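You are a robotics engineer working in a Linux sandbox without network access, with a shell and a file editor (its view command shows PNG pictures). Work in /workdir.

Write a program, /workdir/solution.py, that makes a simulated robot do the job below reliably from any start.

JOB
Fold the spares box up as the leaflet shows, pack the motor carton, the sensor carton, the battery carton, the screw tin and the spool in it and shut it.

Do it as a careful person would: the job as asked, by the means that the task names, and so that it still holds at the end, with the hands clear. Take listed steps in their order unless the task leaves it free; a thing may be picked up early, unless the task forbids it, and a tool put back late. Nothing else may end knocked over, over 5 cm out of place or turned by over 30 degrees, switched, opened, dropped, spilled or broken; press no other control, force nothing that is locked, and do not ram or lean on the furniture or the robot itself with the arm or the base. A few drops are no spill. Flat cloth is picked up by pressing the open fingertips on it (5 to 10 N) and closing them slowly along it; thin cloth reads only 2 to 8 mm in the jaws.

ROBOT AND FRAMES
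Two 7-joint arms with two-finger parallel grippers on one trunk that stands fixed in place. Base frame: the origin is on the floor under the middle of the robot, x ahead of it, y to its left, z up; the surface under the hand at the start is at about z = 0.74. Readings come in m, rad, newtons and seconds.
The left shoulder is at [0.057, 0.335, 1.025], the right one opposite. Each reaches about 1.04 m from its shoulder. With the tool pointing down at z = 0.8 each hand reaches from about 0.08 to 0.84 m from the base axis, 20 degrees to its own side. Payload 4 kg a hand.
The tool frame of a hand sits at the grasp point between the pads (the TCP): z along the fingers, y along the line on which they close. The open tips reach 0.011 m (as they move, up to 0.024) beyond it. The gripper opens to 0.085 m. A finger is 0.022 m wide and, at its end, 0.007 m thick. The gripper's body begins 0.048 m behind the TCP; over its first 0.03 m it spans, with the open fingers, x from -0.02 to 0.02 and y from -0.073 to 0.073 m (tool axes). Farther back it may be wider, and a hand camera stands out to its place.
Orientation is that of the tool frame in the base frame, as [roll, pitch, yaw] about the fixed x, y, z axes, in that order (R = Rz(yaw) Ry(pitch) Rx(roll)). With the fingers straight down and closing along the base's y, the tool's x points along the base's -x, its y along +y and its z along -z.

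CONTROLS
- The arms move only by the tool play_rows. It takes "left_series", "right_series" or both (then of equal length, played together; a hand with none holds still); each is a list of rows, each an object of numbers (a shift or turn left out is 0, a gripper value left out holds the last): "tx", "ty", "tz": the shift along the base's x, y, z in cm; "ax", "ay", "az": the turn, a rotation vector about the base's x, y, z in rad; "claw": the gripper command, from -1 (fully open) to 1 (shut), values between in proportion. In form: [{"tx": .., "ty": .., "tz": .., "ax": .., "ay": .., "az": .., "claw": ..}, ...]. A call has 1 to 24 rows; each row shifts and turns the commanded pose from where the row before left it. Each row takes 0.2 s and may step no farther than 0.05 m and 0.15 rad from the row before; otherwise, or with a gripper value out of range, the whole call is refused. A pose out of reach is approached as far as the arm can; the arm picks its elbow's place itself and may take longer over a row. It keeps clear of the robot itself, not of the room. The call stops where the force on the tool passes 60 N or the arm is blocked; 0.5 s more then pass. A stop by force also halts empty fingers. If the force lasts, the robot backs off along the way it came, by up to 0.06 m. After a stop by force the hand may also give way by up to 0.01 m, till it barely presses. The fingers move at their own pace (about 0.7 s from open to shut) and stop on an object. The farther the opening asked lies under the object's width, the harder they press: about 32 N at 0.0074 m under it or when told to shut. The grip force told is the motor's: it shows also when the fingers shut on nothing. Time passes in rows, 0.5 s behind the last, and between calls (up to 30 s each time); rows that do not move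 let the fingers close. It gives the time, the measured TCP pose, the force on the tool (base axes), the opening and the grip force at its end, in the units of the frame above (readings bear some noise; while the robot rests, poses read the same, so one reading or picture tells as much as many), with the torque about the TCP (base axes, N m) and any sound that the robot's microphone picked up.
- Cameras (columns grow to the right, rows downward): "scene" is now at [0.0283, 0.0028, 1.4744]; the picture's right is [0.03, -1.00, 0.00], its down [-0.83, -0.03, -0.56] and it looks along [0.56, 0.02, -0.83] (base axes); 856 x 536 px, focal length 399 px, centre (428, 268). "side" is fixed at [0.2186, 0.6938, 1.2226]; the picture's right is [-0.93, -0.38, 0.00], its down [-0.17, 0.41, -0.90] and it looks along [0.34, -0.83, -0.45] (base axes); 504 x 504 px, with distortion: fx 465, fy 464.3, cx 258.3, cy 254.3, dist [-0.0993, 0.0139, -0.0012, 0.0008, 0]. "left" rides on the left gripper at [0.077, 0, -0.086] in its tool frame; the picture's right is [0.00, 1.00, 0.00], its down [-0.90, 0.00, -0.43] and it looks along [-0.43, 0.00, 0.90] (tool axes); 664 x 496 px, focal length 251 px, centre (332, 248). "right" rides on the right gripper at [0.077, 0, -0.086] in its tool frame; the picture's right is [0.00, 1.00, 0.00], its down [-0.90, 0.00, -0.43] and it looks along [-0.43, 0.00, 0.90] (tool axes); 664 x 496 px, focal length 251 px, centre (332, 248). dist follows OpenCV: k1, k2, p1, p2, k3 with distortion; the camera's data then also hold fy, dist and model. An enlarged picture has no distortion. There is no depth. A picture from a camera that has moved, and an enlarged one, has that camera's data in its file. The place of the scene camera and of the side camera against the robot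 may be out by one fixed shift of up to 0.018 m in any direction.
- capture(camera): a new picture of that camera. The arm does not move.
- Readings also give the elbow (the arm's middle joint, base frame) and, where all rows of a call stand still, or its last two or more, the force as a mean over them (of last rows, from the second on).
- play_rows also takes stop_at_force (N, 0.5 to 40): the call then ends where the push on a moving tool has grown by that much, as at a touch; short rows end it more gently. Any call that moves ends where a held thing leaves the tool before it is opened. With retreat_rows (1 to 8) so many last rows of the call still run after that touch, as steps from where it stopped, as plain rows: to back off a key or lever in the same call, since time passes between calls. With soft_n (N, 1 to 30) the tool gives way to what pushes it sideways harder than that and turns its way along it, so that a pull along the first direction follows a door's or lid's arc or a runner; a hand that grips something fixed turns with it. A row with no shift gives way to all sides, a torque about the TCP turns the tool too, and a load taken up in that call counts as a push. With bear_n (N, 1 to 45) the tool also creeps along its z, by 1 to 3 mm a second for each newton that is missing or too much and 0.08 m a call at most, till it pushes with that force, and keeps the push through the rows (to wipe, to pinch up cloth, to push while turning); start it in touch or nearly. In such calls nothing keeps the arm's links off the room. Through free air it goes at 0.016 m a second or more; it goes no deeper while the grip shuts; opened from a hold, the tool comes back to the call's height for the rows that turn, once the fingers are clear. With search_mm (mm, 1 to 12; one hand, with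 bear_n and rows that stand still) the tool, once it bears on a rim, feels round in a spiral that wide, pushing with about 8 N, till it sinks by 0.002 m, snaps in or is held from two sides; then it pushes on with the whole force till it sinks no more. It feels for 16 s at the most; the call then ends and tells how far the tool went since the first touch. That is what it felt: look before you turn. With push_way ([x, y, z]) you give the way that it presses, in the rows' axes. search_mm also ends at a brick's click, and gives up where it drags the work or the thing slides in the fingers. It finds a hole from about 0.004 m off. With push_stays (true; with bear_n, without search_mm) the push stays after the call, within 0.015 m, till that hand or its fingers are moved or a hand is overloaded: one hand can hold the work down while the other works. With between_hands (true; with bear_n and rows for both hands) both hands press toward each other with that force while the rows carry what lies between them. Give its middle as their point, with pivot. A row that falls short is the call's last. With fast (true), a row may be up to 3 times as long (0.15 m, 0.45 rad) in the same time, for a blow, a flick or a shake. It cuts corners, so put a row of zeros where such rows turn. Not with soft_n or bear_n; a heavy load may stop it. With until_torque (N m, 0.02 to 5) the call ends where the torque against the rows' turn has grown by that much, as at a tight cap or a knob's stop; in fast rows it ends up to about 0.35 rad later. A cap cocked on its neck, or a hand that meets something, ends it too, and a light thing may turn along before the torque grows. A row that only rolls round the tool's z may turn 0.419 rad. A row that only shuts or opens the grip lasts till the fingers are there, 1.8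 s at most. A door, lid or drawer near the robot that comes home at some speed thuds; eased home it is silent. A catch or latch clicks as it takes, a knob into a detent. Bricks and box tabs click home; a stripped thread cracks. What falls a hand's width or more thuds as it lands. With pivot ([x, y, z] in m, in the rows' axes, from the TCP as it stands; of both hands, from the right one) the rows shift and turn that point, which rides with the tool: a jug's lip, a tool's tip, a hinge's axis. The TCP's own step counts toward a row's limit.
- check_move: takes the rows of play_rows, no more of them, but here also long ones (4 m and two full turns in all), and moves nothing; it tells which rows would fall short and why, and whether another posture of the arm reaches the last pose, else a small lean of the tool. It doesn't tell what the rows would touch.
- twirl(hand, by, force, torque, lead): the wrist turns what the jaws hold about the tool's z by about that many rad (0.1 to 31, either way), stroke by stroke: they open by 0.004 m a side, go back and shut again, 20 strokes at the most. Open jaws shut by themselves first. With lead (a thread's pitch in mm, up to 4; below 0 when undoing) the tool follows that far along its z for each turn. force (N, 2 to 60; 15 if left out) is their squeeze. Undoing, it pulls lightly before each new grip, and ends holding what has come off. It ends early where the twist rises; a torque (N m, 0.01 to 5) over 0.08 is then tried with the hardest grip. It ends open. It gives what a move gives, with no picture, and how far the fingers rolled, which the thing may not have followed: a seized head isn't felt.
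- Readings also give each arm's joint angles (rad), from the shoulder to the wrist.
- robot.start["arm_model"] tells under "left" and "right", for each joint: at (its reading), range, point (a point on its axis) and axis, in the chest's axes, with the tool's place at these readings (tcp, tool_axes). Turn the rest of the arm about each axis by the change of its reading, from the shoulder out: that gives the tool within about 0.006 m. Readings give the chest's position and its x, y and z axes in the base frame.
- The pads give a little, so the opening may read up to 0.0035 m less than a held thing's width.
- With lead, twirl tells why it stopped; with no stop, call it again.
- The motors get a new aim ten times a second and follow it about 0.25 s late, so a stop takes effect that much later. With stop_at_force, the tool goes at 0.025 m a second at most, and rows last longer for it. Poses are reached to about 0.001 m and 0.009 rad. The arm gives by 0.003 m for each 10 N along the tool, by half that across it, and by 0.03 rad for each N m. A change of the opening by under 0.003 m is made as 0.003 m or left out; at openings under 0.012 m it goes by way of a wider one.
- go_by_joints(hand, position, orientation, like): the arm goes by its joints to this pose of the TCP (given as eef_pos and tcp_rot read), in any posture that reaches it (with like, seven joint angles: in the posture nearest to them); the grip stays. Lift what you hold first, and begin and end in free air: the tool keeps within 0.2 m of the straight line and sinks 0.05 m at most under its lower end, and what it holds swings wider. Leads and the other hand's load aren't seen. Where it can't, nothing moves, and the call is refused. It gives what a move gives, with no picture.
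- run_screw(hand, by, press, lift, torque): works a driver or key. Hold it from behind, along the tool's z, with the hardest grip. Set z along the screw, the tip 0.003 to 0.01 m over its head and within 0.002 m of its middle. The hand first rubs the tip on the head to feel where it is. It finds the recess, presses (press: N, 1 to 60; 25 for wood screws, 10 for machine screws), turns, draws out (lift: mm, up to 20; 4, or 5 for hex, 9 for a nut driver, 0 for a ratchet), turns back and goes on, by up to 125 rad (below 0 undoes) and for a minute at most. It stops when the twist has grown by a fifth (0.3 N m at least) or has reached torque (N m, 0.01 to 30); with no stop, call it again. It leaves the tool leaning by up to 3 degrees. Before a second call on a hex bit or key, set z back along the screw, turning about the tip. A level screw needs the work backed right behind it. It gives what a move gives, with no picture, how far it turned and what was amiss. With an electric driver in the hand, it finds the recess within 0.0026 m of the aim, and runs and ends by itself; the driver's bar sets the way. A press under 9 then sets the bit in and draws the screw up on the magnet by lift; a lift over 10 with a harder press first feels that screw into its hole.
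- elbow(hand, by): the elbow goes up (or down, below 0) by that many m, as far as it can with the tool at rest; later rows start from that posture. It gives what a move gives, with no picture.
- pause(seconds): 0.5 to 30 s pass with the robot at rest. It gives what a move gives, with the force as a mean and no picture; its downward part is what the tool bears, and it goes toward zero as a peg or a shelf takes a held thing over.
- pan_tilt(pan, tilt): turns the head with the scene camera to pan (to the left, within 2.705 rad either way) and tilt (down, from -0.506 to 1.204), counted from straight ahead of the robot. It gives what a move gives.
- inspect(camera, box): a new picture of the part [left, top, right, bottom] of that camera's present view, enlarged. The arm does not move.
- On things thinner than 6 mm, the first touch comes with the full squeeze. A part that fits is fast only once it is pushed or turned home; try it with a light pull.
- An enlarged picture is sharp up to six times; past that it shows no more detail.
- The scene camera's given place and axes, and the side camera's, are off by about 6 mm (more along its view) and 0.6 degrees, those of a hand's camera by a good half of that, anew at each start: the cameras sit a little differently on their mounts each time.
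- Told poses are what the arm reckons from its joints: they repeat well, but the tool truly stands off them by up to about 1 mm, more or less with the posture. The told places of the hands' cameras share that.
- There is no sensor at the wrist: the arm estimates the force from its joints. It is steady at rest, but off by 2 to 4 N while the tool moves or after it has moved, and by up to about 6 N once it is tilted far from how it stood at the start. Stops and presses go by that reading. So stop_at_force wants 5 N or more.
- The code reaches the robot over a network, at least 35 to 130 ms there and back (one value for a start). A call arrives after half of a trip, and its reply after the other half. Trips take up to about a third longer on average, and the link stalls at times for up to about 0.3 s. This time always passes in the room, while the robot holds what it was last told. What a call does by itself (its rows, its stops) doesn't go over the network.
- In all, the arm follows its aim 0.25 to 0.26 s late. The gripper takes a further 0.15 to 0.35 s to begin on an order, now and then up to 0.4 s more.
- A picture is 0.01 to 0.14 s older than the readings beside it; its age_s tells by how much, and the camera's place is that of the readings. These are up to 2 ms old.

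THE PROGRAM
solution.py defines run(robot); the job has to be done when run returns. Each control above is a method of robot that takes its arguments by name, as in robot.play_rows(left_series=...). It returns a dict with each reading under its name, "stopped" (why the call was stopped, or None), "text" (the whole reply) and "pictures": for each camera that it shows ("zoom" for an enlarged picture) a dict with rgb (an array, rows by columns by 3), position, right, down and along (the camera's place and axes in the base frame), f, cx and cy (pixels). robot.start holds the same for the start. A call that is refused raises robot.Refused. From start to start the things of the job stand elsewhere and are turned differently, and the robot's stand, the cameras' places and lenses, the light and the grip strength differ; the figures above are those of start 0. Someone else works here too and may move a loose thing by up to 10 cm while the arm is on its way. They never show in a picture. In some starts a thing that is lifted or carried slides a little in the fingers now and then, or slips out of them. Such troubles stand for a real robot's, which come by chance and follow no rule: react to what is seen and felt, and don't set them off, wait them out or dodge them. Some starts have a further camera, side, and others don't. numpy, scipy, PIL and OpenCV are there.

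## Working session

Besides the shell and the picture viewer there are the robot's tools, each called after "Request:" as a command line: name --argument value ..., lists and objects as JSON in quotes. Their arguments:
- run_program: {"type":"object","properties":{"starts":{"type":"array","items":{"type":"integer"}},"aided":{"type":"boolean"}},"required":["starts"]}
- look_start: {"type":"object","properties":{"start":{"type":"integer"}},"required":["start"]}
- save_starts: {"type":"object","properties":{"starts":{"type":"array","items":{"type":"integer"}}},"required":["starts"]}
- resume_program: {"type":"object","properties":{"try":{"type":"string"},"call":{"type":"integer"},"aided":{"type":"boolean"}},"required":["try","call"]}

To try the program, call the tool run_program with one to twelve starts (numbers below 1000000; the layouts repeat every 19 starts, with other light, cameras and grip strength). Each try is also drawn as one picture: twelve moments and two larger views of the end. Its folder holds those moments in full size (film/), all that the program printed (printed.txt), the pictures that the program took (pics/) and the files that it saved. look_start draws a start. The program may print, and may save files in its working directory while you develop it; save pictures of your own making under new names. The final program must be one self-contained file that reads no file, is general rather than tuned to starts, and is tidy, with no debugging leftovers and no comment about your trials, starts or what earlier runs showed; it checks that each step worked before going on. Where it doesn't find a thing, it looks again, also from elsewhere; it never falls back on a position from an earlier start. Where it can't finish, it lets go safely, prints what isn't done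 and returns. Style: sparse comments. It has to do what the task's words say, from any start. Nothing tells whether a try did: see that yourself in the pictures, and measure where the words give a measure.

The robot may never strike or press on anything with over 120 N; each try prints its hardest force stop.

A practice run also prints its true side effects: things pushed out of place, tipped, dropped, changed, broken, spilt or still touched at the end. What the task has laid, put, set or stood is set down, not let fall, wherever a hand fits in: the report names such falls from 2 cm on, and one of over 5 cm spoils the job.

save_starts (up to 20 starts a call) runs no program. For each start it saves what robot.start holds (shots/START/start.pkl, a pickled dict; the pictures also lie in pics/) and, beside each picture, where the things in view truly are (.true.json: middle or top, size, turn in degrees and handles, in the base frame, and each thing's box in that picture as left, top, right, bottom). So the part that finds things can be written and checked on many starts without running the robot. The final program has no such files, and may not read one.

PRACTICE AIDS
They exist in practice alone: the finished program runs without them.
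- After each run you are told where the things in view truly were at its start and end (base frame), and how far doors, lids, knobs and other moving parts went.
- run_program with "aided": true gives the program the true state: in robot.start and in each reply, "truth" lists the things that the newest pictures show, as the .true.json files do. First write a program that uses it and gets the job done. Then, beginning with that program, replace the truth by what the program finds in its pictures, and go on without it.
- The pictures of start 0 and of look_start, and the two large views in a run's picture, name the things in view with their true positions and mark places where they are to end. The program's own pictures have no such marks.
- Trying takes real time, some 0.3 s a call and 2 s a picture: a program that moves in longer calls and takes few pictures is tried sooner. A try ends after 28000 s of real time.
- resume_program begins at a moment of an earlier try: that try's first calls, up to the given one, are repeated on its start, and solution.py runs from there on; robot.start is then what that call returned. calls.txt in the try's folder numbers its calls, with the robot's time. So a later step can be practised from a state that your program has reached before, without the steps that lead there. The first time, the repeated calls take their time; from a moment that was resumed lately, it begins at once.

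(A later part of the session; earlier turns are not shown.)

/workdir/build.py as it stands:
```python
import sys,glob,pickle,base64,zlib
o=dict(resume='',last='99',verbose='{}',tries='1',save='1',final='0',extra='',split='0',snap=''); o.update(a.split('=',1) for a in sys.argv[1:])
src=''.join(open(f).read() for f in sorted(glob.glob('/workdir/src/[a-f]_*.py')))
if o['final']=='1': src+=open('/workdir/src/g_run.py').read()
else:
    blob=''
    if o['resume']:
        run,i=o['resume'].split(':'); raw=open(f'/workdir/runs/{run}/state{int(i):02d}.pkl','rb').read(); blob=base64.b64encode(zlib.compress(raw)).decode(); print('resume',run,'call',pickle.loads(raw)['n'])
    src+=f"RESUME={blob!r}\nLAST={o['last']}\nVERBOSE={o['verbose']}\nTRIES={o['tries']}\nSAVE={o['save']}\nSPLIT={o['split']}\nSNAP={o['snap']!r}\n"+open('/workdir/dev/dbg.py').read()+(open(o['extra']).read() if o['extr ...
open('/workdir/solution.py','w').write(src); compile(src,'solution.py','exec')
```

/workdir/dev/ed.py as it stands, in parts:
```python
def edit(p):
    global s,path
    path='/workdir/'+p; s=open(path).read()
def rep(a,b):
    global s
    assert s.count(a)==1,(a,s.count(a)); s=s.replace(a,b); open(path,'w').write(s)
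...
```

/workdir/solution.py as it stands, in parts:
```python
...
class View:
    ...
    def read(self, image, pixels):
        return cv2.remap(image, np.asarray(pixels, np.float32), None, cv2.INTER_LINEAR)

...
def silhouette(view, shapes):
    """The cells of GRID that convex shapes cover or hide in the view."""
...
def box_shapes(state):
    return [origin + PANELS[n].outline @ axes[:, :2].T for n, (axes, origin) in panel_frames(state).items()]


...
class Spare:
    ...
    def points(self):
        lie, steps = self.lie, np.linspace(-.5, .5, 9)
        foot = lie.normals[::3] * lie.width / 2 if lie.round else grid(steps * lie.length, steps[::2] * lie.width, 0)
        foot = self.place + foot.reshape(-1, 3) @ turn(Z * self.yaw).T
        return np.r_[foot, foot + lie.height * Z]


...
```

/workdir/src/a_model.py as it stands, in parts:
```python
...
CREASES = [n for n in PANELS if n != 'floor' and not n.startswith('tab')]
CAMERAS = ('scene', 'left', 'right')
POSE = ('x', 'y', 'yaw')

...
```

```bash
cd /workdir; cat src/e_cell.py
```

```text
# ---------------------------------------------------------------- looking and handling

EASY_JOINTS = [-.5, .55, -1.05, 1.5, .48, 1.37, 2.55]
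SQUEEZE = 3.5
Grasp = namedtuple('Grasp', 'spare hand z swing width handy')


class Cell:
    def __init__(self, robot):
        self.robot, self.arms, self.spares = robot, Arms(robot), make_spares()
        self.state, self.unsure = {}, {}
        self.F = self.L = self.overview = self.table = self.goal = None

    # ---- moving

    def world(self, points):
        axes, origin = box_frame(self.state)
        return origin + np.asarray(points, float) @ axes.T

    def pose(self, hand, tips, z, swing, width, finger=None):
        """Hand.pose in the box frame."""
        axes, _ = box_frame(self.state)
        return hand.pose(self.world(tips), axes @ z, swing + wrap(hand.swing_toward(axes[:, 0])), width,
                         None if finger is None else axes @ finger)

    def obstacles(self, without=None):
        spares = [s.points() for s in self.spares if s is not without]
        return cKDTree(np.concatenate([self.table.points, card_points(self.state), *spares]))

    def route(self, hand, goal):
        """The lowest way that passes clear over the box and all else."""
        if not self.table:
            return hand.route(goal, 130)
        load = self.arms.grasp and self.arms.grasp.spare
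        obstacles = self.obstacles(load)
        for height in range(80 if load else 110, 230, 30):
            route = hand.route(goal, height)
            if clearance(route[:-1], obstacles) > 22:
                return route
        return hand.route(goal, 230)

    def travel(self, hand, goal):
        near = norm(goal.place - hand.aim.place) < 20 and norm(difference(hand.aim, goal)[1]) < 5
        hand.go([goal] if near else self.route(hand, goal), 48)

    def lower(self, hand, goal, height=25):
        """Travels to the goal, and feels its way down the last stretch."""
        self.travel(hand, goal._replace(place=goal.place + height * Z))
        if hand.go([goal], stop_at_force=8)['stopped']:
            raise Failed('the fingers met something on their way down')

    def feel(self, hand, goal):
        """Lowers the hand till it touches, as it should about at the goal. Tells how far above it that was."""
        self.travel(hand, goal._replace(place=goal.place + 26 * Z))
        height = hand.touch(28) - goal.place[2]
        if height > 5:
            raise Failed('the fingers met something on their way down')
        return height

    def park(self, *hands, swing=None):
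        ways = {}
        for hand in hands or self.arms.hands:
            hand.settle()
            ways[hand] = self.route(hand, hand.pose(np.array([400, 420 * hand.side, 230]), -Z,
                                                    hand.swing(hand.aim) if swing is None else swing, hand.aim.width))
        self.arms.move(ways, 48)

    def unwind(self):
        """Parks both arms in their usual posture."""
        self.park(swing=0)
        for hand in self.arms.hands:
            if abs(hand.reading('joint angles') - EASY_JOINTS).max() > 1:
                self.arms.note(self.robot.go_by_joints(
                    hand=hand.name, position=hand.reading('eef_pos').tolist(),
                    orientation=hand.reading('tcp_rot').tolist(), like=EASY_JOINTS))
                hand.settle()

    def back_off(self):
        """Lets go of all, draws the fingers out along themselves, and parks."""
        for hand in self.arms.hands:
            hand.settle()
        if self.arms.grasp:
            self.put_back()
        for hand in self.arms.hands:
            if hand.aim.width < hand.measured().width - .5:
                hand.set_width(min(OPEN, hand.measured().width + 8))
            if hand.tips()[2] < 200:
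                hand.go([hand.shifted(-50 * hand.aim.axes[:, 2])], 20)
        self.unwind()

    def recover(self):
        self.back_off()
        if self.table:
            self.track(self.unsure)

    def let_go(self):
        for way_out in (self.back_off, lambda: self.arms.grasp and self.release(250), self.back_off):
            try:
                way_out()
            except (Failed, self.robot.Refused) as trouble:
                print(f'letting go: {trouble}')

    # ---- looking

    def capture(self, camera):
        self.arms.wait(.5)
        picture = self.robot.capture(camera=camera)['pictures'][camera]
        return View(camera, picture, self.arms.links() if camera == 'scene' else ()).mount(self.state)

    def zoom(self, points, margin=0):
        pixels = self.overview.mount(self.state).project(np.reshape(points, (-1, 3)))
        box = np.clip([pixels.min(0) - margin, pixels.max(0) + margin], 0, self.overview.size).astype(int)
        picture = self.robot.inspect(camera='scene', box=box.ravel().tolist())['pictures']['zoom']
        return View('scene', picture, self.arms.links()).mount(self.state)

    def survey(self):
        self.unwind()
        self.arms.note(self.robot.pan_tilt(pan=0, tilt=1.0))
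        self.overview = self.capture('scene')
        self.state = find_box(self.overview.mount({}), dict.fromkeys(CREASES, 0.), range(0, 360, 3))
        self.F, self.L = self.arms.hands[::-1] if box_frame(self.state)[0][1, 1] > 0 else self.arms.hands
        scene, views = self.zoom(card_points(self.state), 12), []
        x, y, _ = np.clip(self.world(65 * Y), [410, -80, 0], [500, 80, 0])
        for hand in self.arms.hands:
            for dx, dy, z, swing in ((-90, 100, 170, 0), (0, -40, 150, 90), (60, 120, 190, 180), (0, 220, 160, 270)):
                self.travel(hand, hand.pose(np.array([x + dx, y + dy * hand.side, z]), -Z, swing, OPEN))
                views.append(self.capture(hand.name))
            self.park(hand, swing=0)
        self.state = calibrate(scene, views, self.state)
        if agreement([scene, *views], self.state) < .65:
            raise Failed('the pictures of the blank do not agree')
        self.find(self.spares)
        self.table = Table(self.capture('scene'), box_shapes(self.state) + [s.points() for s in self.spares])

    def refine(self, state, unsure, at_work):
        sure = [n for n in PANELS if n not in with_children(unsure)]
        extremes = [{**state, **{n: limits[i] for n, limits in unsure.items()}} for i in (0, 1)]
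        view = self.zoom(np.concatenate([card_points(s) for s in extremes]), 10)
        state = fit([view], state, dict(x=4, y=4, yaw=1) if at_work else dict(x=10, y=10, yaw=3), (18, 10, 6, 3), sure)
        for name, limits in unsure.items():
            state = scan(view, state, name, *limits)
        state = fit([view], state, {**dict(x=2, y=2, yaw=.7), **dict.fromkeys(unsure, 3)}, (4, 3, 2))
        return agreement([view], state), state

    def track(self, unsure=(), at_work=False):
        """Finds the box anew, and the angle of each unsure crease within its limits."""
        score, state = self.refine(self.state, dict(unsure), at_work)
        if score < .65 and not at_work:
            self.park()
            guess = find_box(self.capture('scene'), self.state, self.state['yaw'] + np.arange(-60, 61, 3))
            score, state = max((score, state), self.refine(guess, dict(unsure), at_work), key=lambda o: o[0])
        if score < .52:
            raise Failed('the box is not where it was')
        self.state = state

    def look_down(self, middle):
        hand = min(self.arms.hands, key=lambda h: norm(h.shoulder - middle))
        way = (hand.shoulder - middle) * [1, 1, 0]
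        far = ramp(norm(way), 450, 600)
        tips = middle + unit(way) * max(norm(way) - 700, 30 + 60 * far) + 110 * Z
        hand.go(self.route(hand, hand.pose(tips, lean(way, 20 * far), hand.swing_toward(-way), OPEN))[:-1], 48)
        view = self.capture(hand.name)
        self.park(hand)
        return view

    def searches(self, spares):
        """Views with the middles of their parts of the table: first where the spares were, then all over."""
        tiles = [np.array([x, y, 0.]) for x in (680, 400) for y in (0, 270, -270)]
        for middle in [s.place * [1, 1, 0] for s in spares if s.place is not None]:
            yield self.look_down(middle), middle
        for middle in tiles:
            yield self.zoom(middle + grid([-180, 180], [-180, 180], 0)), middle
        for middle in tiles:
            yield self.look_down(middle), middle

    def find(self, spares):
        known = [s for s in spares if s.place is not None]
        view = self.zoom([s.place + grid([-130, 130], [-130, 130], 0) for s in known]) if known else None
        missing = [s for s in spares if s not in known or not (self.spot(s, view, s.place, 4, .45)
                                                               or self.spot(s, view, s.place, 105, .5))]
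        for view, middle in self.searches(missing) if missing else ():
            missing = [s for s in missing if not self.spot(s, view, middle, 150, .52)]
            if not missing:
                break
        if missing:
            raise Failed(f'the {missing[0].name} is not in view')

    def spot(self, spare, view, middle, span, least):
        match = spare.match(view, middle, span)
        if match.score > least:
            _, spare.place, spare.yaw, spare.lie = match
            spare.place[2] = 2 * CARD * (norm(card_points(self.state) - spare.place).min() < 10)
        return match.score > least

    # ---- picking and placing

    def grasp_pose(self, grasp, place, gap):
        tips = place + Z * (3.5 + 11 * norm(grasp.z[:2])) + grasp.z * [1, 1, 0] * grasp.spare.lie.height / 3
        return grasp.hand.pose(tips, grasp.z, grasp.swing, grasp.width)._replace(width=grasp.width + gap)

    def grasps(self, spare):
        """A handy grasp is one with which the spare can go into the box."""
        for hand in self.arms.hands:
            inward = (hand.shoulder - spare.place) * [1, 1, 0]
            for angle in range(0, 360, 30 if spare.lie.round else 90):
                way = turn(Z * (spare.yaw + angle)) @ X
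                swing, width = hand.swing_toward(way), spare.lie.length if angle % 180 else spare.lie.width
                for pitch in (0, 5, 10, 15, 20, 30, 40) if -15 < swing < 300 else ():
                    z = lean(inward if pitch < 20 else way * (way @ inward), pitch)
                    yield Grasp(spare, hand, z, swing, width, pitch <= 20 and width == spare.lie.width)

    def plan_grasp(self, spare):
        obstacles, options = self.obstacles(spare), []
        for grasp in self.grasps(spare):
            pose = self.grasp_pose(grasp, spare.place, 12)
            poses = [pose._replace(place=pose.place + Z * z) for z in (0, 35, 75)]
            room = clearance(poses, obstacles)
            if room > -1 and all(map(grasp.hand.reaches, poses)):
                slant = 12 * norm(grasp.z[:2]) + 30 * abs(pose.axes[2, 1])
                options.append((min(room, 12) + 8 * grasp.handy - slant - abs(grasp.swing) / 100
                                - norm(spare.place - grasp.hand.shoulder) / 100, grasp))
        return max(options, key=lambda o: o[0])[1] if options else None

    def pick(self, spare):
        for _ in range(3):
            grasp, place, yaw = self.plan_grasp(spare), spare.place, spare.yaw
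            if not grasp:
                raise Failed(f'the fingers cannot get at the {spare.name}')
            hand, pose = grasp.hand, self.grasp_pose(grasp, place, 12)
            self.travel(hand, pose._replace(place=pose.place + 70 * Z))
            view, height = self.capture(hand.name), spare.lie.height
            if self.spot(spare, view, place, 8, .4) and spare.lie.height == height:
                break
            self.park(hand)
            if not self.spot(spare, view, place, 110, .5):
                raise Failed(f'the {spare.name} is not under the hand')
        else:
            raise Failed(f'the {spare.name} does not stay put')
        grasp = grasp._replace(swing=grasp.swing + hand.side * wrap(spare.yaw - yaw, 180))
        pose = self.grasp_pose(grasp, spare.place, 12)
        hand.go([pose._replace(place=pose.place + Z * z) for z in (70, 26)])
        if hand.go([pose], stop_at_force=8)['stopped']:
            raise Failed(f'the fingers met something beside the {spare.name}')
        hand.set_width(grasp.width - SQUEEZE)
        if abs(hand.measured().width - grasp.width + 1.5) > 3 or not hand.holds():
            raise Failed(f'the {spare.name} is not in the fingers')
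        self.arms.grasp = grasp

    def carry(self, place, swing=None):
        """Brings the held spare over a place; the hand pitches as it did in picking it."""
        grasp = self.arms.grasp
        pitch = np.degrees(np.arcsin(-grasp.z @ grasp.hand.heading(grasp.swing)))
        swing = grasp.swing if swing is None else swing + 180 * (pitch < -8)
        grasp = grasp._replace(swing=swing, z=lean(grasp.hand.heading(swing), pitch))
        self.travel(grasp.hand, self.grasp_pose(grasp, place + 62 * Z, -SQUEEZE))
        return grasp

    def put(self, place, swing=None):
        grasp = self.carry(place, swing)
        spare, hand, _, swing, *_ = grasp
        goal = self.grasp_pose(grasp, place, -SQUEEZE)
        seen = spare.match(self.capture(hand.name), place + 62 * Z, 25)
        if not hand.holds():
            raise Failed(f'the {spare.name} slipped out')
        if seen.score > .35:
            error = 0 if spare.lie.round else wrap(hand.swing_toward(turn(Z * seen.yaw) @ X) - swing, 90)
            goal = self.grasp_pose(grasp._replace(swing=swing - error), 2 * place + 62 * Z - seen.place, -SQUEEZE)
        hand.go([goal._replace(place=goal.place + Z * z) for z in (62, 28)])
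        self.release(36)
        spare.place = place
        if not self.spot(spare, self.capture(hand.name), place, 25, .35):
            spare.fallen = True
            raise Failed(f'the {spare.name} is not where it was put')

    def release(self, depth):
        hand, width = self.arms.grasp.hand, self.arms.grasp.width
        hand.touch(depth, 5)
        hand.go([hand.shifted(.7 * Z)])
        self.arms.grasp = None
        hand.set_width(width + 6)
        hand.go([hand.shifted(-25 * hand.aim.axes[:, 2]), hand.shifted(85 * Z)])

    def put_back(self):
        spare, hand = self.arms.grasp[:2]
        if hand.holds():
            self.put(spare.place)
        else:
            self.arms.grasp, spare.fallen, spare.place = None, True, hand.tips() * [1, 1, 0]
```

```bash
cd /workdir; cat src/f_job.py src/g_run.py; cat dev/dbg.py
```

```text
# ---------------------------------------------------------------- the job

def on_face(angle, along, off=CARD):
    """Outward distance from the crease, and height, of a point on the outer face of a panel raised by that angle."""
    return along * cos(angle) + off * sin(angle), CARD + along * sin(angle) - off * cos(angle)


def between(start, goal, share):
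    return {**start, **{k: start[k] + share * (goal[k] - start[k]) for k in POSE}}


def within(flat, x0, x1, y0, y1):
    return (flat[..., 0] > x0) & (flat[..., 0] < x1) & (flat[..., 1] > y0) & (flat[..., 1] < y1)


class Job(Cell):

    # ---- making room

    def in_the_way(self, goal, points):
        """Which points lie where the blank slides to its goal, or where the fingers work there."""
        flat = in_box(goal, points)
        needed = within(flat, -185, 0, -62, -8) | within(flat, -172, 0, 185, 245) | within(flat, -45, 45, -265, 360)
        for share in np.linspace(0, 1, 7):
            needed |= blank_distance(between(self.state, goal, share), points) < (8 if share else 2)
        return needed

    def working_pose(self):
        yaw = self.state['yaw'] - wrap(self.state['yaw'], 180)
        taken, options = GRID[self.table.taken][::3], []
        for shift in range(-160, 161, 10):
            goal = {**self.state, 'x': max(self.table.edge + 170, 425), 'y': (60 + shift) * self.F.side, 'yaw': yaw}
            flat = in_box(goal, taken)
            crowded = within(flat, -165, 165, -200, 330) | within(flat, -65, 65, -310, 400)
            seams = (goal['y'] - self.table.seams) * self.F.side
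            on_seam = ((abs(seams + 180) < 22) | (abs(seams - 310) < 20)).any()
            moves = sum(self.in_the_way(goal, s.points()).any() for s in self.spares)
            options.append((abs(shift) + 5 * crowded.sum() + 60 * on_seam + 25 * moves, goal))
        return min(options, key=lambda o: o[0])[1]

    def set_aside(self):
        spare, hand = self.arms.grasp[:2]
        blocked = self.table.taken | ~self.table.top | self.in_the_way(self.goal, GRID)
        blocked |= silhouette(self.overview, box_shapes(self.state) + [s.points() for s in self.spares if s is not spare])
        room = np.minimum(free_distance(blocked), 60)
        room -= 10 * (abs(GRID[0, :, 1, None] - self.table.seams) < 35).any(1)
        span = norm((GRID - hand.shoulder)[..., :2])
        score = room - norm(GRID - spare.place) / 40 - 100 * (abs(span - 500) > 180)
        self.put(GRID[np.unravel_index(score.argmax(), score.shape)])
        self.park(hand)

    def drag(self, goal):
        spots = {self.F: (0, -15, 4), self.L: (0, 200, 4)}
        for hand, spot in spots.items():
            self.feel(hand, hand.pose(self.world(spot), lean(Y * hand.side, 10), 0, 0))
        self.arms.move({hand: [hand.aim] * 5 for hand in spots}, bear_n=12, push_way=[0, 0, -1])
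        starts = {hand: hand.aim for hand in spots}
        origin, ways = self.world(0 * Z), {hand: [] for hand in spots}
        count = int(max(norm(box_frame(goal)[1] - origin) / 6, abs(goal['yaw'] - self.state['yaw']))) + 2
        for share in np.linspace(0, 1, count):
            state = between(self.state, goal, share)
            twist = turn(Z * (state['yaw'] - self.state['yaw']))
            for hand, start in starts.items():
                tips = box_frame(state)[1] + twist @ (start.place + reach(0) * start.axes[:, 2] - origin)
                ways[hand].append(Pose(tips - reach(0) * start.axes[:, 2], start.axes, 0))
        for hand, way in ways.items():
            way.append(way[-1]._replace(place=way[-1].place + 6 * unit(way[-1].place - way[0].place)))
        self.arms.move(ways, bear_n=12, push_way=[0, 0, -1])
        self.arms.move({hand: [hand.shifted(30 * Z)] for hand in spots})
        self.state = between(self.state, goal, .6)
        self.track()

    def make_room(self):
        """Slides the box square in front of the robot, and sets aside the spares that lie too near."""
        self.track()
        self.find(self.spares)
        self.goal = self.goal or self.working_pose()
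        for attempt in range(8):
            slack = 1 + attempt / 6 if attempt else 2
            placed = all(abs(self.state[k] - self.goal[k]) < limit * slack for k, limit in zip(POSE, (5, 10, 2)))
            if placed and attempt:
                self.park()
            for spare in self.spares if placed or not attempt else ():
                if self.in_the_way(self.state if placed else self.goal, spare.points()).any():
                    self.pick(spare)
                    self.set_aside()
            if placed:
                return
            self.drag(between(self.state, self.goal, 1.4 if attempt else 1.1))
        raise Failed('the box does not slide into place')

    # ---- folding

    def hold(self, hand, spot, force, preload=0 * X, angle=30):
        """Presses the box to the table, and braces against the other hand's push."""
        z = lean(Y if hand is self.L else -Y, angle)
        if abs(spot[0]) > 65:
            self.travel(hand, self.pose(hand, (.8 * spot[0], spot[1], 30), z, 0, 0))
        self.feel(hand, self.pose(hand, (*spot[:2], 5), z, 0, 0))
        hand.bear(force, box_frame(self.state)[0] @ preload)
        self.track(at_work=True)

    def nose(self, hand, root, out, swing):
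        """Poses of the open hand that put its outer pad's end at a distance out from the root and at a height."""
        return lambda s, h, angle=3: self.pose(hand, root + out * s + Z * h, lean(out, angle), swing, OPEN, out)

    def lift_edge(self, hand, nose, length, push):
        """The pad's friction lifts the edge of a panel that lies flat on the table."""
        table = self.feel(hand, nose(length + 8, 0))
        way = [nose(length - 1 - push * k, table - 1) for k in (0, .5, 1)]
        way += [nose((length - push + 1) * cos(a) - 2, table + 1 + (length - 7) * sin(a))
                for a in (5, 12, 20, 28, 36, 44, 52)]
        hand.go(way)
        self.arms.wait(2)
        hand.go([nose(length + 12, length - 10)])

    def crease(self, name, along, length, fold, least):
        """Bends a panel well past the angle at which it is to rest, for the card springs back."""
        panel = PANELS[name]
        out, on_floor = panel.outward, panel.parent == 'floor'
        hand, holder = (self.F, self.L) if on_floor else (self.L, self.F)
        nose = self.nose(hand, (panel.hinge + along) * [1, 1, 0], out, 0 if name == 'flap' else 270)
        self.make_room()
        ears = with_children([name])[1:]
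        self.unsure = {name: (0, 110), **dict.fromkeys(ears, (-16, 0))}
        self.hold(holder, (0, 45) if on_floor else (0, 145), 36, 6 * out)
        if self.state[name] < 14:
            self.lift_edge(hand, nose, length, 14 if on_floor else 11)
            self.track({name: (0, 36)}, at_work=True)
            if self.state[name] < 10:
                raise Failed(f'the {name} did not lift')
        else:
            self.travel(hand, nose(length + 12, length))
        start, radius = max(self.state[name], 18), .7 * length
        way = [nose(length * cos(a), max(4, length * sin(a) + CARD + radius - length))
               for a in np.linspace(min(start, 80), 85, 7)]
        arc = [nose(*on_face(a, radius)) for a in np.linspace(95, fold, 8)]
        hand.go([nose(length + 12, max(4, length * sin(start) - 12))] + way + arc, 12)
        self.arms.wait(10)
        hand.go(arc[::-2] + [nose(length - 5, radius), nose(length, 100)], 15)
        self.state.update(dict.fromkeys(ears, -6))
        holder.rise(20)
        self.park()
        self.track(self.unsure)
        if self.state[name] < least:
            raise Failed(f'the {name} rests at {self.state[name]:.0f} degrees')

    def fold_ear(self, name):
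        """The half-open fingers push the ear round and then slide over it and its wall."""
        hand, holder = (self.F, self.L) if name.startswith('front') else (self.L, self.F)
        out, along, near = X * SIGNS[name[-1]], PANELS[name].outward, name[-1] == '+'
        self.make_room()
        self.unsure = {PANELS[name].parent: (76, 92), name: (-20, 110)}
        self.hold(holder, 79 * out - 16 * along, 20, angle=12)

        def fork(a, b, width=32):
            z = unit(lean(-X, 5 * near) - along * np.interp(b, (65, 102), (.45, 0)))
            return self.pose(hand, out * a + along * b + 12 * Z, z, 270, width, -out)

        self.lower(hand, fork(122 + 8 * near, 108, 14), 15)
        hand.go([fork(*p) for p in ((106, 108, 14), (95, 108, 24), (77, 102), (69, 88), (68, 65), (68, 45))], 10)
        self.arms.wait(8)
        hand.go([fork(68, 70), fork(70, 100)], 10)
        hand.rise(80)
        holder.rise(20)
        self.park()
        self.track(self.unsure)
        if self.state[name] < 70:
            raise Failed(f'the {name} rests at {self.state[name]:.0f} degrees')

    def raise_front(self):
        hand = self.F
        nose = self.nose(hand, -END * Y, -Y, 0)
        self.make_room()
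        self.unsure = {'front': (0, 70), 'top': (0, 95)}
        self.hold(self.L, (0, 30), 36, -6 * Y)
        if self.state['front'] + self.state['top'] < 12:
            self.lift_edge(hand, self.nose(hand, -(END + WALL + 3) * Y, -Y, 0), TOP + INNER - 3, 13)
            self.track({'top': (0, 56)}, at_work=True)
        way = [nose(113, 40, 45)] + [nose(s, h, 45) for s, h in ((113, 7), (73, 7), (61, 8), (51, 9), (43, 11))]
        way += [nose(*on_face(a, 40), b) for a, b in ((25, 42), (40, 36), (55, 30), (70, 25), (85, 22), (95, 20))]
        hand.go(way[:2])
        hand.go(way[2:], 7)
        self.arms.wait(6)
        hand.go([nose(18, 40, 20), nose(38, 35, 20), nose(58, 40, 20), nose(75, 130, 25)], 15)
        self.track(self.unsure, at_work=True)
        if self.state['front'] < 35:
            raise Failed('the front wall did not rise')

    def lock_front(self):
        """One hand rolls the inner wall over and holds it; the other presses the wall's top till the tabs click."""
        hand, other, standing = self.F, self.L, self.state['front'] > 82

        def fork(s, h, width, angle):
            return self.pose(hand, (35, -s, h), lean(-Y, angle), 0, width, Y)

        self.unsure = {'front': (40, 95)}
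        if standing:
            self.lower(hand, fork(60, 16, 26, 0), 50)
        else:
            self.arms.clicks = 0
            self.travel(hand, fork(152, 68, 60, 25))
            hand.go([fork(*k) for k in ((115, 74, 60, 25), (90, 81, 60, 25), (66, 80, 60, 25), (48, 69, 60, 25),
                                        (40, 51, 58, 25))], 7)
            for k in ((41, 41, 45, 22), (48, 29, 34, 17), (56, 22, 24, 10), (62, 19, 16, 4), (68, 17, 9, 0)):
                hand.go([fork(*k)] * 2, 7)
        loose, tight = fork(56.5, 16, 22, 0), fork(73.2, 16, 0, 0)
        hand.go([tight] * 2)
        self.arms.wait(2)
        hand.go([loose] * 3)
        self.state.update(front=90, top=50, inner=110)
        other.rise(70)
        other.go(other.route(self.pose(other, (-58, -72, 75), lean((-1, 2, 0), 33), 270, 0), 90), 48)
        other.touch(28)
        other.bear(34, 4 * box_frame(self.state)[0][:, 1])
        self.arms.wait(4)
        for light, hard in ((6, 34), (4, 38), (3, 40), (2, 40), (1, 41), (1, 41)):
            hand.go([tight] * 3)
            other.bear(light)
            other.bear(hard)
            hand.go([fork(66, 16, 15, 0)] * 3)
            self.arms.wait(3)
            if self.arms.clicks >= 2:
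                break
        other.rise(50)
        hand.go([fork(60, 16, 26, 0)] * 3 + [fork(60, 80, 26, 0)])
        self.state.update({n: 89.3 for n in CREASES if n.startswith(('side', 'front'))}, top=89, inner=90)
        self.park(swing=0)
        self.track(self.unsure)
        if self.state['front'] < 82 or self.arms.clicks < 2 and not standing:
            raise Failed('the front wall did not lock')

    def pull_wing(self):
        """A pull at a wing breaks the back wall's crease rather than the lid's."""
        hand, start, slope = self.L, self.state['back'], np.tan(np.radians(self.state['wing-'] - 90))

        def pinch(back, lid, width, away=0):
            twist = turn(X * (back + lid))
            z = twist @ unit(lean(Y, 30) + cos(30) * slope * -X)
            s, h = on_face(back, WALL, 0)
            tips = np.array([0, END + s, h]) + twist @ [11 * slope - LID_SIDE, 90, 11] - z * away
            return self.pose(hand, tips, z, 270, 0)._replace(width=width)

        self.travel(hand, pinch(start, 0, 30, 70))
        hand.go([pinch(start, 0, 30)])
        hand.set_width(0)
        if hand.measured().width < .5:
            raise Failed('the wing is not in the fingers')
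        hand.go([pinch(back, lid, 0) for back, lid in ((10, 0), (20, -2), (35, -4), (50, -6), (62, -8))], 8)
        self.arms.wait(7)
        hand.go([pinch(back, lid, 0) for back, lid in ((50, -4), (40, -2), (33, 0))], 10)
        hand.set_width(30)
        hand.go([pinch(33, 0, 30, 70)])
        self.track({'back': (0, 48)}, at_work=True)
        if self.state['back'] < 14:
            raise Failed('the back wall did not lift')

    def raise_back(self):
        hand = self.L
        self.make_room()
        self.unsure = {'back': (0, 70), 'wing-': (84, 108)}
        self.hold(self.F, (25, 25), 30, angle=24)
        if self.state['back'] < 14:
            self.pull_wing()
        nose = self.nose(hand, END * Y, Y, 0)
        self.travel(hand, nose(208, 120, 45))
        hand.go([nose(203, 22, 45), nose(175, 22, 45)])
        hand.go([nose(*on_face(a, r), b) for a, r, b in ((14, 170, 45), (25, 168, 45), (40, 166, 45), (55, 164, 42),
                                                         (70, 160, 38), (85, 155, 33), (95, 150, 30))], 15)
        self.arms.wait(10)
        hand.go([nose(*on_face(a, r), b) for a, r, b in ((80, 158, 35), (65, 164, 40), (50, 168, 45), (42, 172, 45),
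                                                         (40, 215, 45))], 20)
        self.state['back'] = 42
        self.F.rise(20)
        hand.rise(100)
        self.park(swing=0)
        self.track(self.unsure)
        if self.state['back'] < 30:
            raise Failed('the back wall did not rise')

    # ---- packing and shutting

    def packed(self, spare):
        return within(in_box(self.state, spare.points()), -SIDE - 2, SIDE + 2, -END, END + 2).all()

    def pack(self, spare):
        self.track(self.unsure)
        self.find([spare])
        if self.packed(spare) and not self.plan_grasp(spare):
            return
        self.pick(spare)
        if not self.arms.grasp.handy:
            self.set_aside()
            self.pick(spare)
        hand, width = self.arms.grasp.hand, self.arms.grasp.hand.aim.width
        swing = wrap(hand.swing_toward(box_frame(self.state)[0][:, 0]))
        if within(in_box(self.state, spare.place), -600, -100, 70, 600):
            beside_lid = self.world([-150, 35, 80])
            self.travel(hand, hand.pose(beside_lid, lean((hand.shoulder - beside_lid) * [1, 1, 0], 15), swing, width))
        self.carry(self.world(spare.slot), swing)
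        self.track(at_work=True)
        self.put(self.world(spare.slot), swing)
        self.park(hand)
        if not self.packed(spare):
            raise Failed(f'the {spare.name} is not in the box')

    def check_contents(self):
        self.track(self.unsure)
        self.find(self.spares)
        for spare in self.spares:
            if not self.packed(spare):
                self.pack(spare)

    def shut(self):
        F, L = self.F, self.L
        self.track(self.unsure)
        self.unsure = {'back': (30, 92), 'lid': (0, 95), 'flap': (50, 92)}

        def stop(y, h, angle):
            z = lean(-Y, angle)
            return self.pose(F, np.array([0, y, h]) - 11 * np.cross(X, z), z, 270, OPEN)

        def fork(s, h, angle, width):
            z = lean(Y, angle)
            return self.pose(L, np.array([0, s, h]) + 3.5 * np.cross(X, z), z, 0, width, -Y)

        def pushing(angle, along, off=4.5):
            s, h = on_face(angle, along, off)
            return fork(END + s, h, 55, 0)

        def on_lid(angle, along, width=OPEN):
            s, h = on_face(90 + angle, along, 4.5)
            return fork(END + s, WALL + h, min(55, np.degrees(np.arccos((2 - s) / 88.5))), width)

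        self.lower(F, stop(-90, 38, 35))
        self.track(at_work=True)
        F.go([stop(-78.5, 38, 35)], 7)
        if self.state['lid'] < 20:
            self.travel(L, pushing(35, 215, 20))
            L.go([pushing(35, 170, 15)])
            L.go([pushing(*k) for k in ((50, 168), (62, 163), (75, 155), (85, 145), (95, 135))], 15)
            L.go([on_lid(15, 80, w) for w in np.linspace(0, OPEN, 12)], 15)
            L.go([on_lid(*k) for k in ((28, 75), (40, 72), (50, 72))], 6)
        else:
            self.travel(L, on_lid(50, 72)._replace(place=on_lid(50, 72).place + 110 * box_frame(self.state)[0][:, 1]))
            L.go([on_lid(50, 72)], 8)
        self.state.update(back=85, lid=50)
        L.go([on_lid(60, 74), on_lid(72, 76)], 6)
        F.go([stop(-100, 40, 30), stop(-110, 84, 25)], 15)
        F.go([stop(y, h, 22) for y, h in ((-90, 84), (-78, 77), (-67, 72), (-56, 70))], 4)
        self.arms.move({L: [on_lid(76, 77), on_lid(80, 79)], F: [stop(-57, 67, 22), stop(-60, 66, 22)]}, 2.5)
        F.go([stop(-75, 68, 22), stop(-100, 68, 25)], 10)
        jammed = L.go([on_lid(85, 81), on_lid(90, 82), on_lid(92, 82)], 3, stop_at_force=14)['stopped']
        self.arms.wait(1 if jammed else 10)
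        L.go([L.shifted(box_frame(self.state)[0] @ [0, 3, 10])], 4)
        L.rise(70)
        self.state.update(back=88, lid=92, flap=88)
        self.park(swing=0)
        self.arms.wait(5)
        self.track(self.unsure)
        if self.state['back'] + self.state['lid'] < 174:
            raise Failed('the lid did not stay shut')

    def steps(self):
        yield 'find the blank and the spares', self.survey
        yield 'make room', self.make_room
        for s, where in zip('-+', ('far', 'near')):
            yield f'fold the {where} side wall', partial(self.crease, 'side' + s, -35 * Y, WALL, 154, 76)
        for name in ('front ear', 'back ear'):
            for s, where in zip('-+', ('far', 'near')):
                yield f'fold the {where} {name}', partial(self.fold_ear, name + s)
        yield 'raise the front wall', self.raise_front
        yield 'lock the front wall', self.lock_front
        yield 'fold the flap', partial(self.crease, 'flap', 20 * X, FLAP, 105, 48)
        for s, where in zip('+-', ('near', 'far')):
            yield f'fold the {where} wing', partial(self.crease, 'wing' + s, 222 * Y, WING, 172, 92)
        yield 'raise the back wall', self.raise_back
        for spare in self.spares:
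            yield f'pack the {spare.name}', partial(self.pack, spare)
        yield 'check the contents', self.check_contents
        yield 'shut the lid', self.shut
def attempt(job, name, step):
    for number in range(5):
        try:
            if number:
                job.recover()
            step()
            return True
        except (Failed, job.robot.Refused) as trouble:
            print(f'{name}: {trouble}')
    return False


def run(robot):
    job = Job(robot)
    steps = list(job.steps())
    while steps and attempt(job, *steps[0]):
        steps.pop(0)
    if steps:
        job.let_go()
        print('not done:', ', '.join(name for name, _ in steps))
import pickle, time, base64, zlib, traceback
np.set_printoptions(suppress=True, precision=1, linewidth=200)
NAMES={'front wall':'front','wall top':'top','inner wall':'inner','back wall':'back','lid':'lid','lid flap':'flap'}
for a,s in(('right','+'),('left','-')): NAMES.update({a+' side':'side'+s,a+' front ear':'front ear'+s,a+' back ear':'back ear'+s,a+' lid wing':'wing'+s})
def short(n): return ''.join(w[:2 if ' ' not in n else 1] for w in n.rstrip('+-').split())+(n[-1] if n[-1] in '+-' else '')
RANGE=np.array([[-3.05433, 3.05433], [-2.19911, 2.19911], [-3.05433, 3.05433], [0.03491, 2.53073], [-3.05433, 3.05433], [-2.04204, 2.04204], [-3.05433, 3.05433]])
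class Spy:
    def __init__(s,robot,n=0): s.r=robot; s.start=robot.start; s.Refused=robot.Refused; s.n=n; s.truth={}; s.fresh=set(); s.take(robot.start); s.verbose=False; s.J=None; s.joints=[]; s.tight=[]
    def take(s,r):
        if r.get('truth'): s.fresh={t['name'] for t in r['truth']}; s.truth.update({t['name']:t for t in r['truth']})
    def __getattr__(s,k):
        f=getattr(s.r,k)
        def g(**kw):
            ser=[q for q in kw if q.endswith('_series')]
            if s.verbose and SPLIT and ser and len(kw)==len(ser) and len(kw[ser[0]])>SPLIT and max(abs(r.get(c,0)) for r in kw[ser[0]] for c in('tx','ty','tz'))<2.01 and max(abs(r.get('tz',0))+abs(r.get('ty',0)) for r in kw[ser[0]])>0 and s.J.arms.slow:
                text=''
                for i in range(0,len(kw[ser[0]]),SPLIT):
                    r=g(**{q:kw[q][i:i+SPLIT] for q in ser}); text+=r['text']+'\n'
                    if r['stopped'] or 'short by' in r['text']: break
                return {**r,'text':text,'stopped':r['stopped'] and re.sub(r'row (\d+)',lambda m:'row %d'%(int(m[1])+i),r['stopped'])}
            r=f(**kw); s.n+=1; s.take(r)
            for h in('left','right'):
                if h+'_joint angles' in r:
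                    q=np.array(r[h+'_joint angles']); s.joints.append((s.n,h,q)); m=np.minimum(q-RANGE[:,0],RANGE[:,1]-q)
                    if m.min()<.06 and h+'_series' in kw: s.tight.append('%d%s%d'%(s.n,h[0],m.argmin()+1))
            extra=[l for l in r['text'].split('\n') if l.startswith(('heard','stopped')) and 'stop_at_force' not in kw or 'short by' in l or 'leant' in l or 'left the' in l]
            if extra: print('  !!',s.n,[e[:170] for e in extra])
            if s.verbose and k in('play_rows','pause'):
                J=s.J; J.arms.reply=r; A=box_frame(J.state)[0]; T=s.true()
                print('   .',s.n,*['%s %s w%.0f %s'%(H,in_box(J.state,h.tips()).round().astype(int),h.measured().width,(h.reading('force')@A).round().astype(int)) for H,h in(('F',J.F),('L',J.L))],' '.join('%s=%.0f'%(short(n),T[n]) for n in s.verbose if n in T),'box %.0f %.0f'%tuple(in_box(J.state,np.array([T['x'],T['y'],0]))[:2]) if 'x' in T else '')
                if SNAP and k=='play_rows':
                    cam=SNAP if SNAP in s.start['pictures'] else 'scene'; v=J.overview if cam=='scene' else View(cam,s.start['pictures'][cam]) if cam in s.start['pictures'] else None
                    px=v.project(J.world([0,0,30])[None])[0]; q=v.f*190/norm(J.world([0,0,30])-v.place)
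                    z=s.r.inspect(camera=cam,box=[int(px[0]-q),int(px[1]-q*.63),int(px[0]+q),int(px[1]+q*.63)]); s.n+=1; s.take(z); cv2.imwrite('v%04d.png'%(s.n-1),z['pictures']['zoom']['rgb'][...,::-1])
            return r
        return g
    def true(s,fresh=False):
        T={}
        if 'spares box' not in s.truth: return T
        b=s.truth['spares box']; mir=cos(b['yaw'])>0
        T=dict(x=b['centre'][0]*1000,y=b['centre'][1]*1000,yaw=b['yaw'])
        for n,t in s.truth.items():
            if n[11:] in NAMES and 'now' in t and (n in s.fresh or not fresh):
                k=NAMES[n[11:]]
                if mir and k[-1] in '+-': k=k[:-1]+'+-'[k[-1]=='+']
                T[k]=t['now']
        return T
def pack_view(v): return dict(camera=v.camera,links=v.links,rgb=v.rgb.astype(np.uint8),position=(v.told_place+TABLE)/1000,right=v.told_axes[:,0],down=v.told_axes[:,1],along=v.told_axes[:,2],f=v.f,cx=v.centre[0]+.5,cy=v.centre[1]+.5)
_move=Arms.move
def move(self,ways,step=40,**o): self.slow=step<30; return _move(self,ways,step,**o)
Arms.move=move
class Dev(Job):
    def zoom(self,*a,**k): self.last_view=super().zoom(*a,**k); return self.last_view
    def refine(self,before,unsure,held):
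        sc,s=super().refine(before,unsure,held); T=self.robot.true(); Fr=self.robot.true(True)
        if sc<.68 or any(abs(s[n]-T.get(n,s[n]))>6 for n in unsure if n not in("top","flap")) or T and max(abs(s['x']-T['x']),abs(s['y']-T['y']))>2.5 or norm([s['x']-before['x'],s['y']-before['y']])>30:
            print(' T',self.robot.n,'%.0f %.0f %.1f'%(s['x'],s['y'],s['yaw']),'e %.1f %.1f %.1f'%(s['x']-T['x'],s['y']-T['y'],wrap(s['yaw']-T['yaw'])) if T else '','a%.2f'%sc,' '.join('%s=%.0f(%s%.0f)'%(short(n),s[n],'' if n in Fr else '~',T.get(n,-99)) for n in unsure))
        if SAVE: pickle.dump(dict(view=pack_view(self.last_view),before=before,after=s,unsure=unsure,truth=T,fresh=Fr),open('t%04d.pkl'%self.robot.n,'wb'))
        return sc,s
    def spot(self,spare,view,middle,span,least):
        got=[]; m=spare.match; spare.match=lambda *a:(got.append(m(*a)),got[-1])[1]
        try: r=super().spot(spare,view,middle,span,least)
        finally: del spare.match
        score,place,yaw,lie=got[0]; t=self.robot.truth.get(spare.name); err=(place-np.array(t['centre'])*1000)[:2] if t else np.zeros(2)
        if (score<least+.06*(span>4) or norm(err)>4) and (r or span<150 or norm(err)<5): print(' S',self.robot.n,spare.name[:6],view.camera,span,'%.2f'%score,place.round().astype(int),'lie',spare.lies.index(lie),'e',err,'%.0f'%(0 if lie.round or not t else wrap(yaw-t['yaw'],180)))
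        if SAVE and score<.45 and span<150: pickle.dump(dict(view=pack_view(view),state=self.state,name=spare.name,middle=middle,span=span,truth=t),open('s%04d.pkl'%self.robot.n,'wb'))
        return r
    def dump(self,i):
        d=dict(i=i,n=self.robot.n,state=self.state,table=self.table.__dict__,F=self.F.name,overview={**pack_view(self.overview),'rgb':None},spares=[(s.place,s.yaw,0,s.lies.index(s.lie),s.fallen) for s in self.spares],aims=[tuple(h.aim) for h in self.arms.hands],truth=self.robot.truth,extra={k:v for k,v in self.__dict__.items() if k in('goal','unsure')})
        pickle.dump(d,open('state%02d.pkl'%i,'wb'))
    def load(self,d):
        self.state=d['state']; self.table=Table.__new__(Table); self.table.__dict__=d['table']; self.__dict__.update(d['extra'])
        self.F,self.L=self.arms.hands if d['F']=='left' else self.arms.hands[::-1]
        self.overview=View('scene',{**d['overview'],'rgb':np.zeros((536,856,3))}).mount(self.state); self.robot.n=d['n']; self.robot.truth={**d['truth'],**self.robot.truth}
        for s,k in zip(self.spares,d['spares']): s.place,s.yaw,_,n,s.fallen=(*k,0,False)[:5]; s.lie=s.lies[n]
        for h,a in zip(self.arms.hands,d['aims']): h.aim=h.aim._replace(width=a[2])
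def run(robot):
    robot=Spy(robot); J=robot.J=Dev(robot); first=0; marks=[]; failed=False; J.fails=[]
    if RESUME: d=pickle.loads(zlib.decompress(base64.b64decode(RESUME))); J.load(d); first=d['i']
    for i,(name,step) in enumerate(J.steps()):
        if i<first: continue
        if i>LAST: break
        if i: J.dump(i)
        marks.append('%d:%d'%(i,robot.n)); VERBOSE and print('#',i,name[-12:],robot.n)
        robot.verbose=VERBOSE.get(i,False)
        if not attempt(J,name,step): failed=True; break
    else: i+=1
    if J.table and not failed: J.dump(i)
    pickle.dump(robot.joints,open('joints.pkl','wb')); print('tight',*robot.tight); print(*marks); print('END',i,'call',robot.n,' '.join('%s=%.0f'%(short(n),v) for n,v in robot.true().items()))
def attempt(J,name,step):
    for k in range(TRIES):
        try:
            if k: J.recover()
            step(); return True
        except (Failed,J.robot.Refused) as e:
            print('FAILED',J.robot.n,name,':',str(e)[:200]); J.fails.append('%d %s: %s'%(J.robot.n,name,str(e)[:70]))
```

```bash
cd /workdir; cat dev/ed.py; python3 - <<'E'
s=open('build.py').read()
s=s.replace("src=''.join(open(f).read() for f in","src=''.join(open(f).read().rstrip()+'\\n\\n\\n' for f in")
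open('build.py','w').write(s)
E
python3 build.py final=1; awk 'length>120{print FILENAME": "FNR": "length}' solution.py; python3 -m pyflakes solution.py 2>&1 | head; python3 - <<'E'
import re,ast,collections
s=open('/workdir/solution.py').read()
t=ast.parse(s)
names=[n.name for n in ast.walk(t) if isinstance(n,(ast.FunctionDef,ast.ClassDef))]
for n in ast.walk(t):
    if isinstance(n,ast.Name) and isinstance(n.ctx,ast.Store): names.append(n.id)
    if isinstance(n,ast.Attribute) and isinstance(n.ctx,ast.Store): names.append(n.attr)
for n in sorted(set(names)):
    if len(re.findall(r'\b'+n+r'\b',s))<2: print('unused',n)
E
wc solution.py
```

```text
def edit(p):
    global s,path
    path='/workdir/'+p; s=open(path).read()
def rep(a,b):
    global s
    assert s.count(a)==1,(a,s.count(a)); s=s.replace(a,b); open(path,'w').write(s)
def span(a,b,new):
    global s
    i=s.index(a); j=s.index(b,i) if b else len(s); s=s[:i]+new+s[j:]; open(path,'w').write(s)
solution.py: 1066: 122
python3.13: No module named pyflakes
unused CAMERAS
unused run
 1425  7859 65606 solution.py
```

```bash
cd /workdir; python3 - <<'E'
exec(open('dev/ed.py').read())
edit('src/a_model.py'); rep("CAMERAS = ('scene', 'left', 'right')\n","")
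edit('src/e_cell.py')
edit('src/f_job.py')
rep("""        blocked |= silhouette(self.overview, box_shapes(self.state) + [s.points() for s in self.spares if s is not spare])
""","""        others = [s.points() for s in self.spares if s is not spare]
        blocked |= silhouette(self.overview, box_shapes(self.state) + others)
""")
E
python3 build.py final=1; awk 'length>120{print FILENAME": "FNR": "length}' solution.py; tail -30 solution.py; cp solution.py dev/final_v1.py
```

```text
        yield 'fold the flap', partial(self.crease, 'flap', 20 * X, FLAP, 105, 48)
        for s, where in zip('+-', ('near', 'far')):
            yield f'fold the {where} wing', partial(self.crease, 'wing' + s, 222 * Y, WING, 172, 92)
        yield 'raise the back wall', self.raise_back
        for spare in self.spares:
            yield f'pack the {spare.name}', partial(self.pack, spare)
        yield 'check the contents', self.check_contents
        yield 'shut the lid', self.shut


def attempt(job, name, step):
    for number in range(5):
        try:
            if number:
                job.recover()
            step()
            return True
        except (Failed, job.robot.Refused) as trouble:
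            print(f'{name}: {trouble}')
    return False


def run(robot):
    job = Job(robot)
    steps = list(job.steps())
    while steps and attempt(job, *steps[0]):
        steps.pop(0)
    if steps:
        job.let_go()
        print('not done:', ', '.join(name for name, _ in steps))
```

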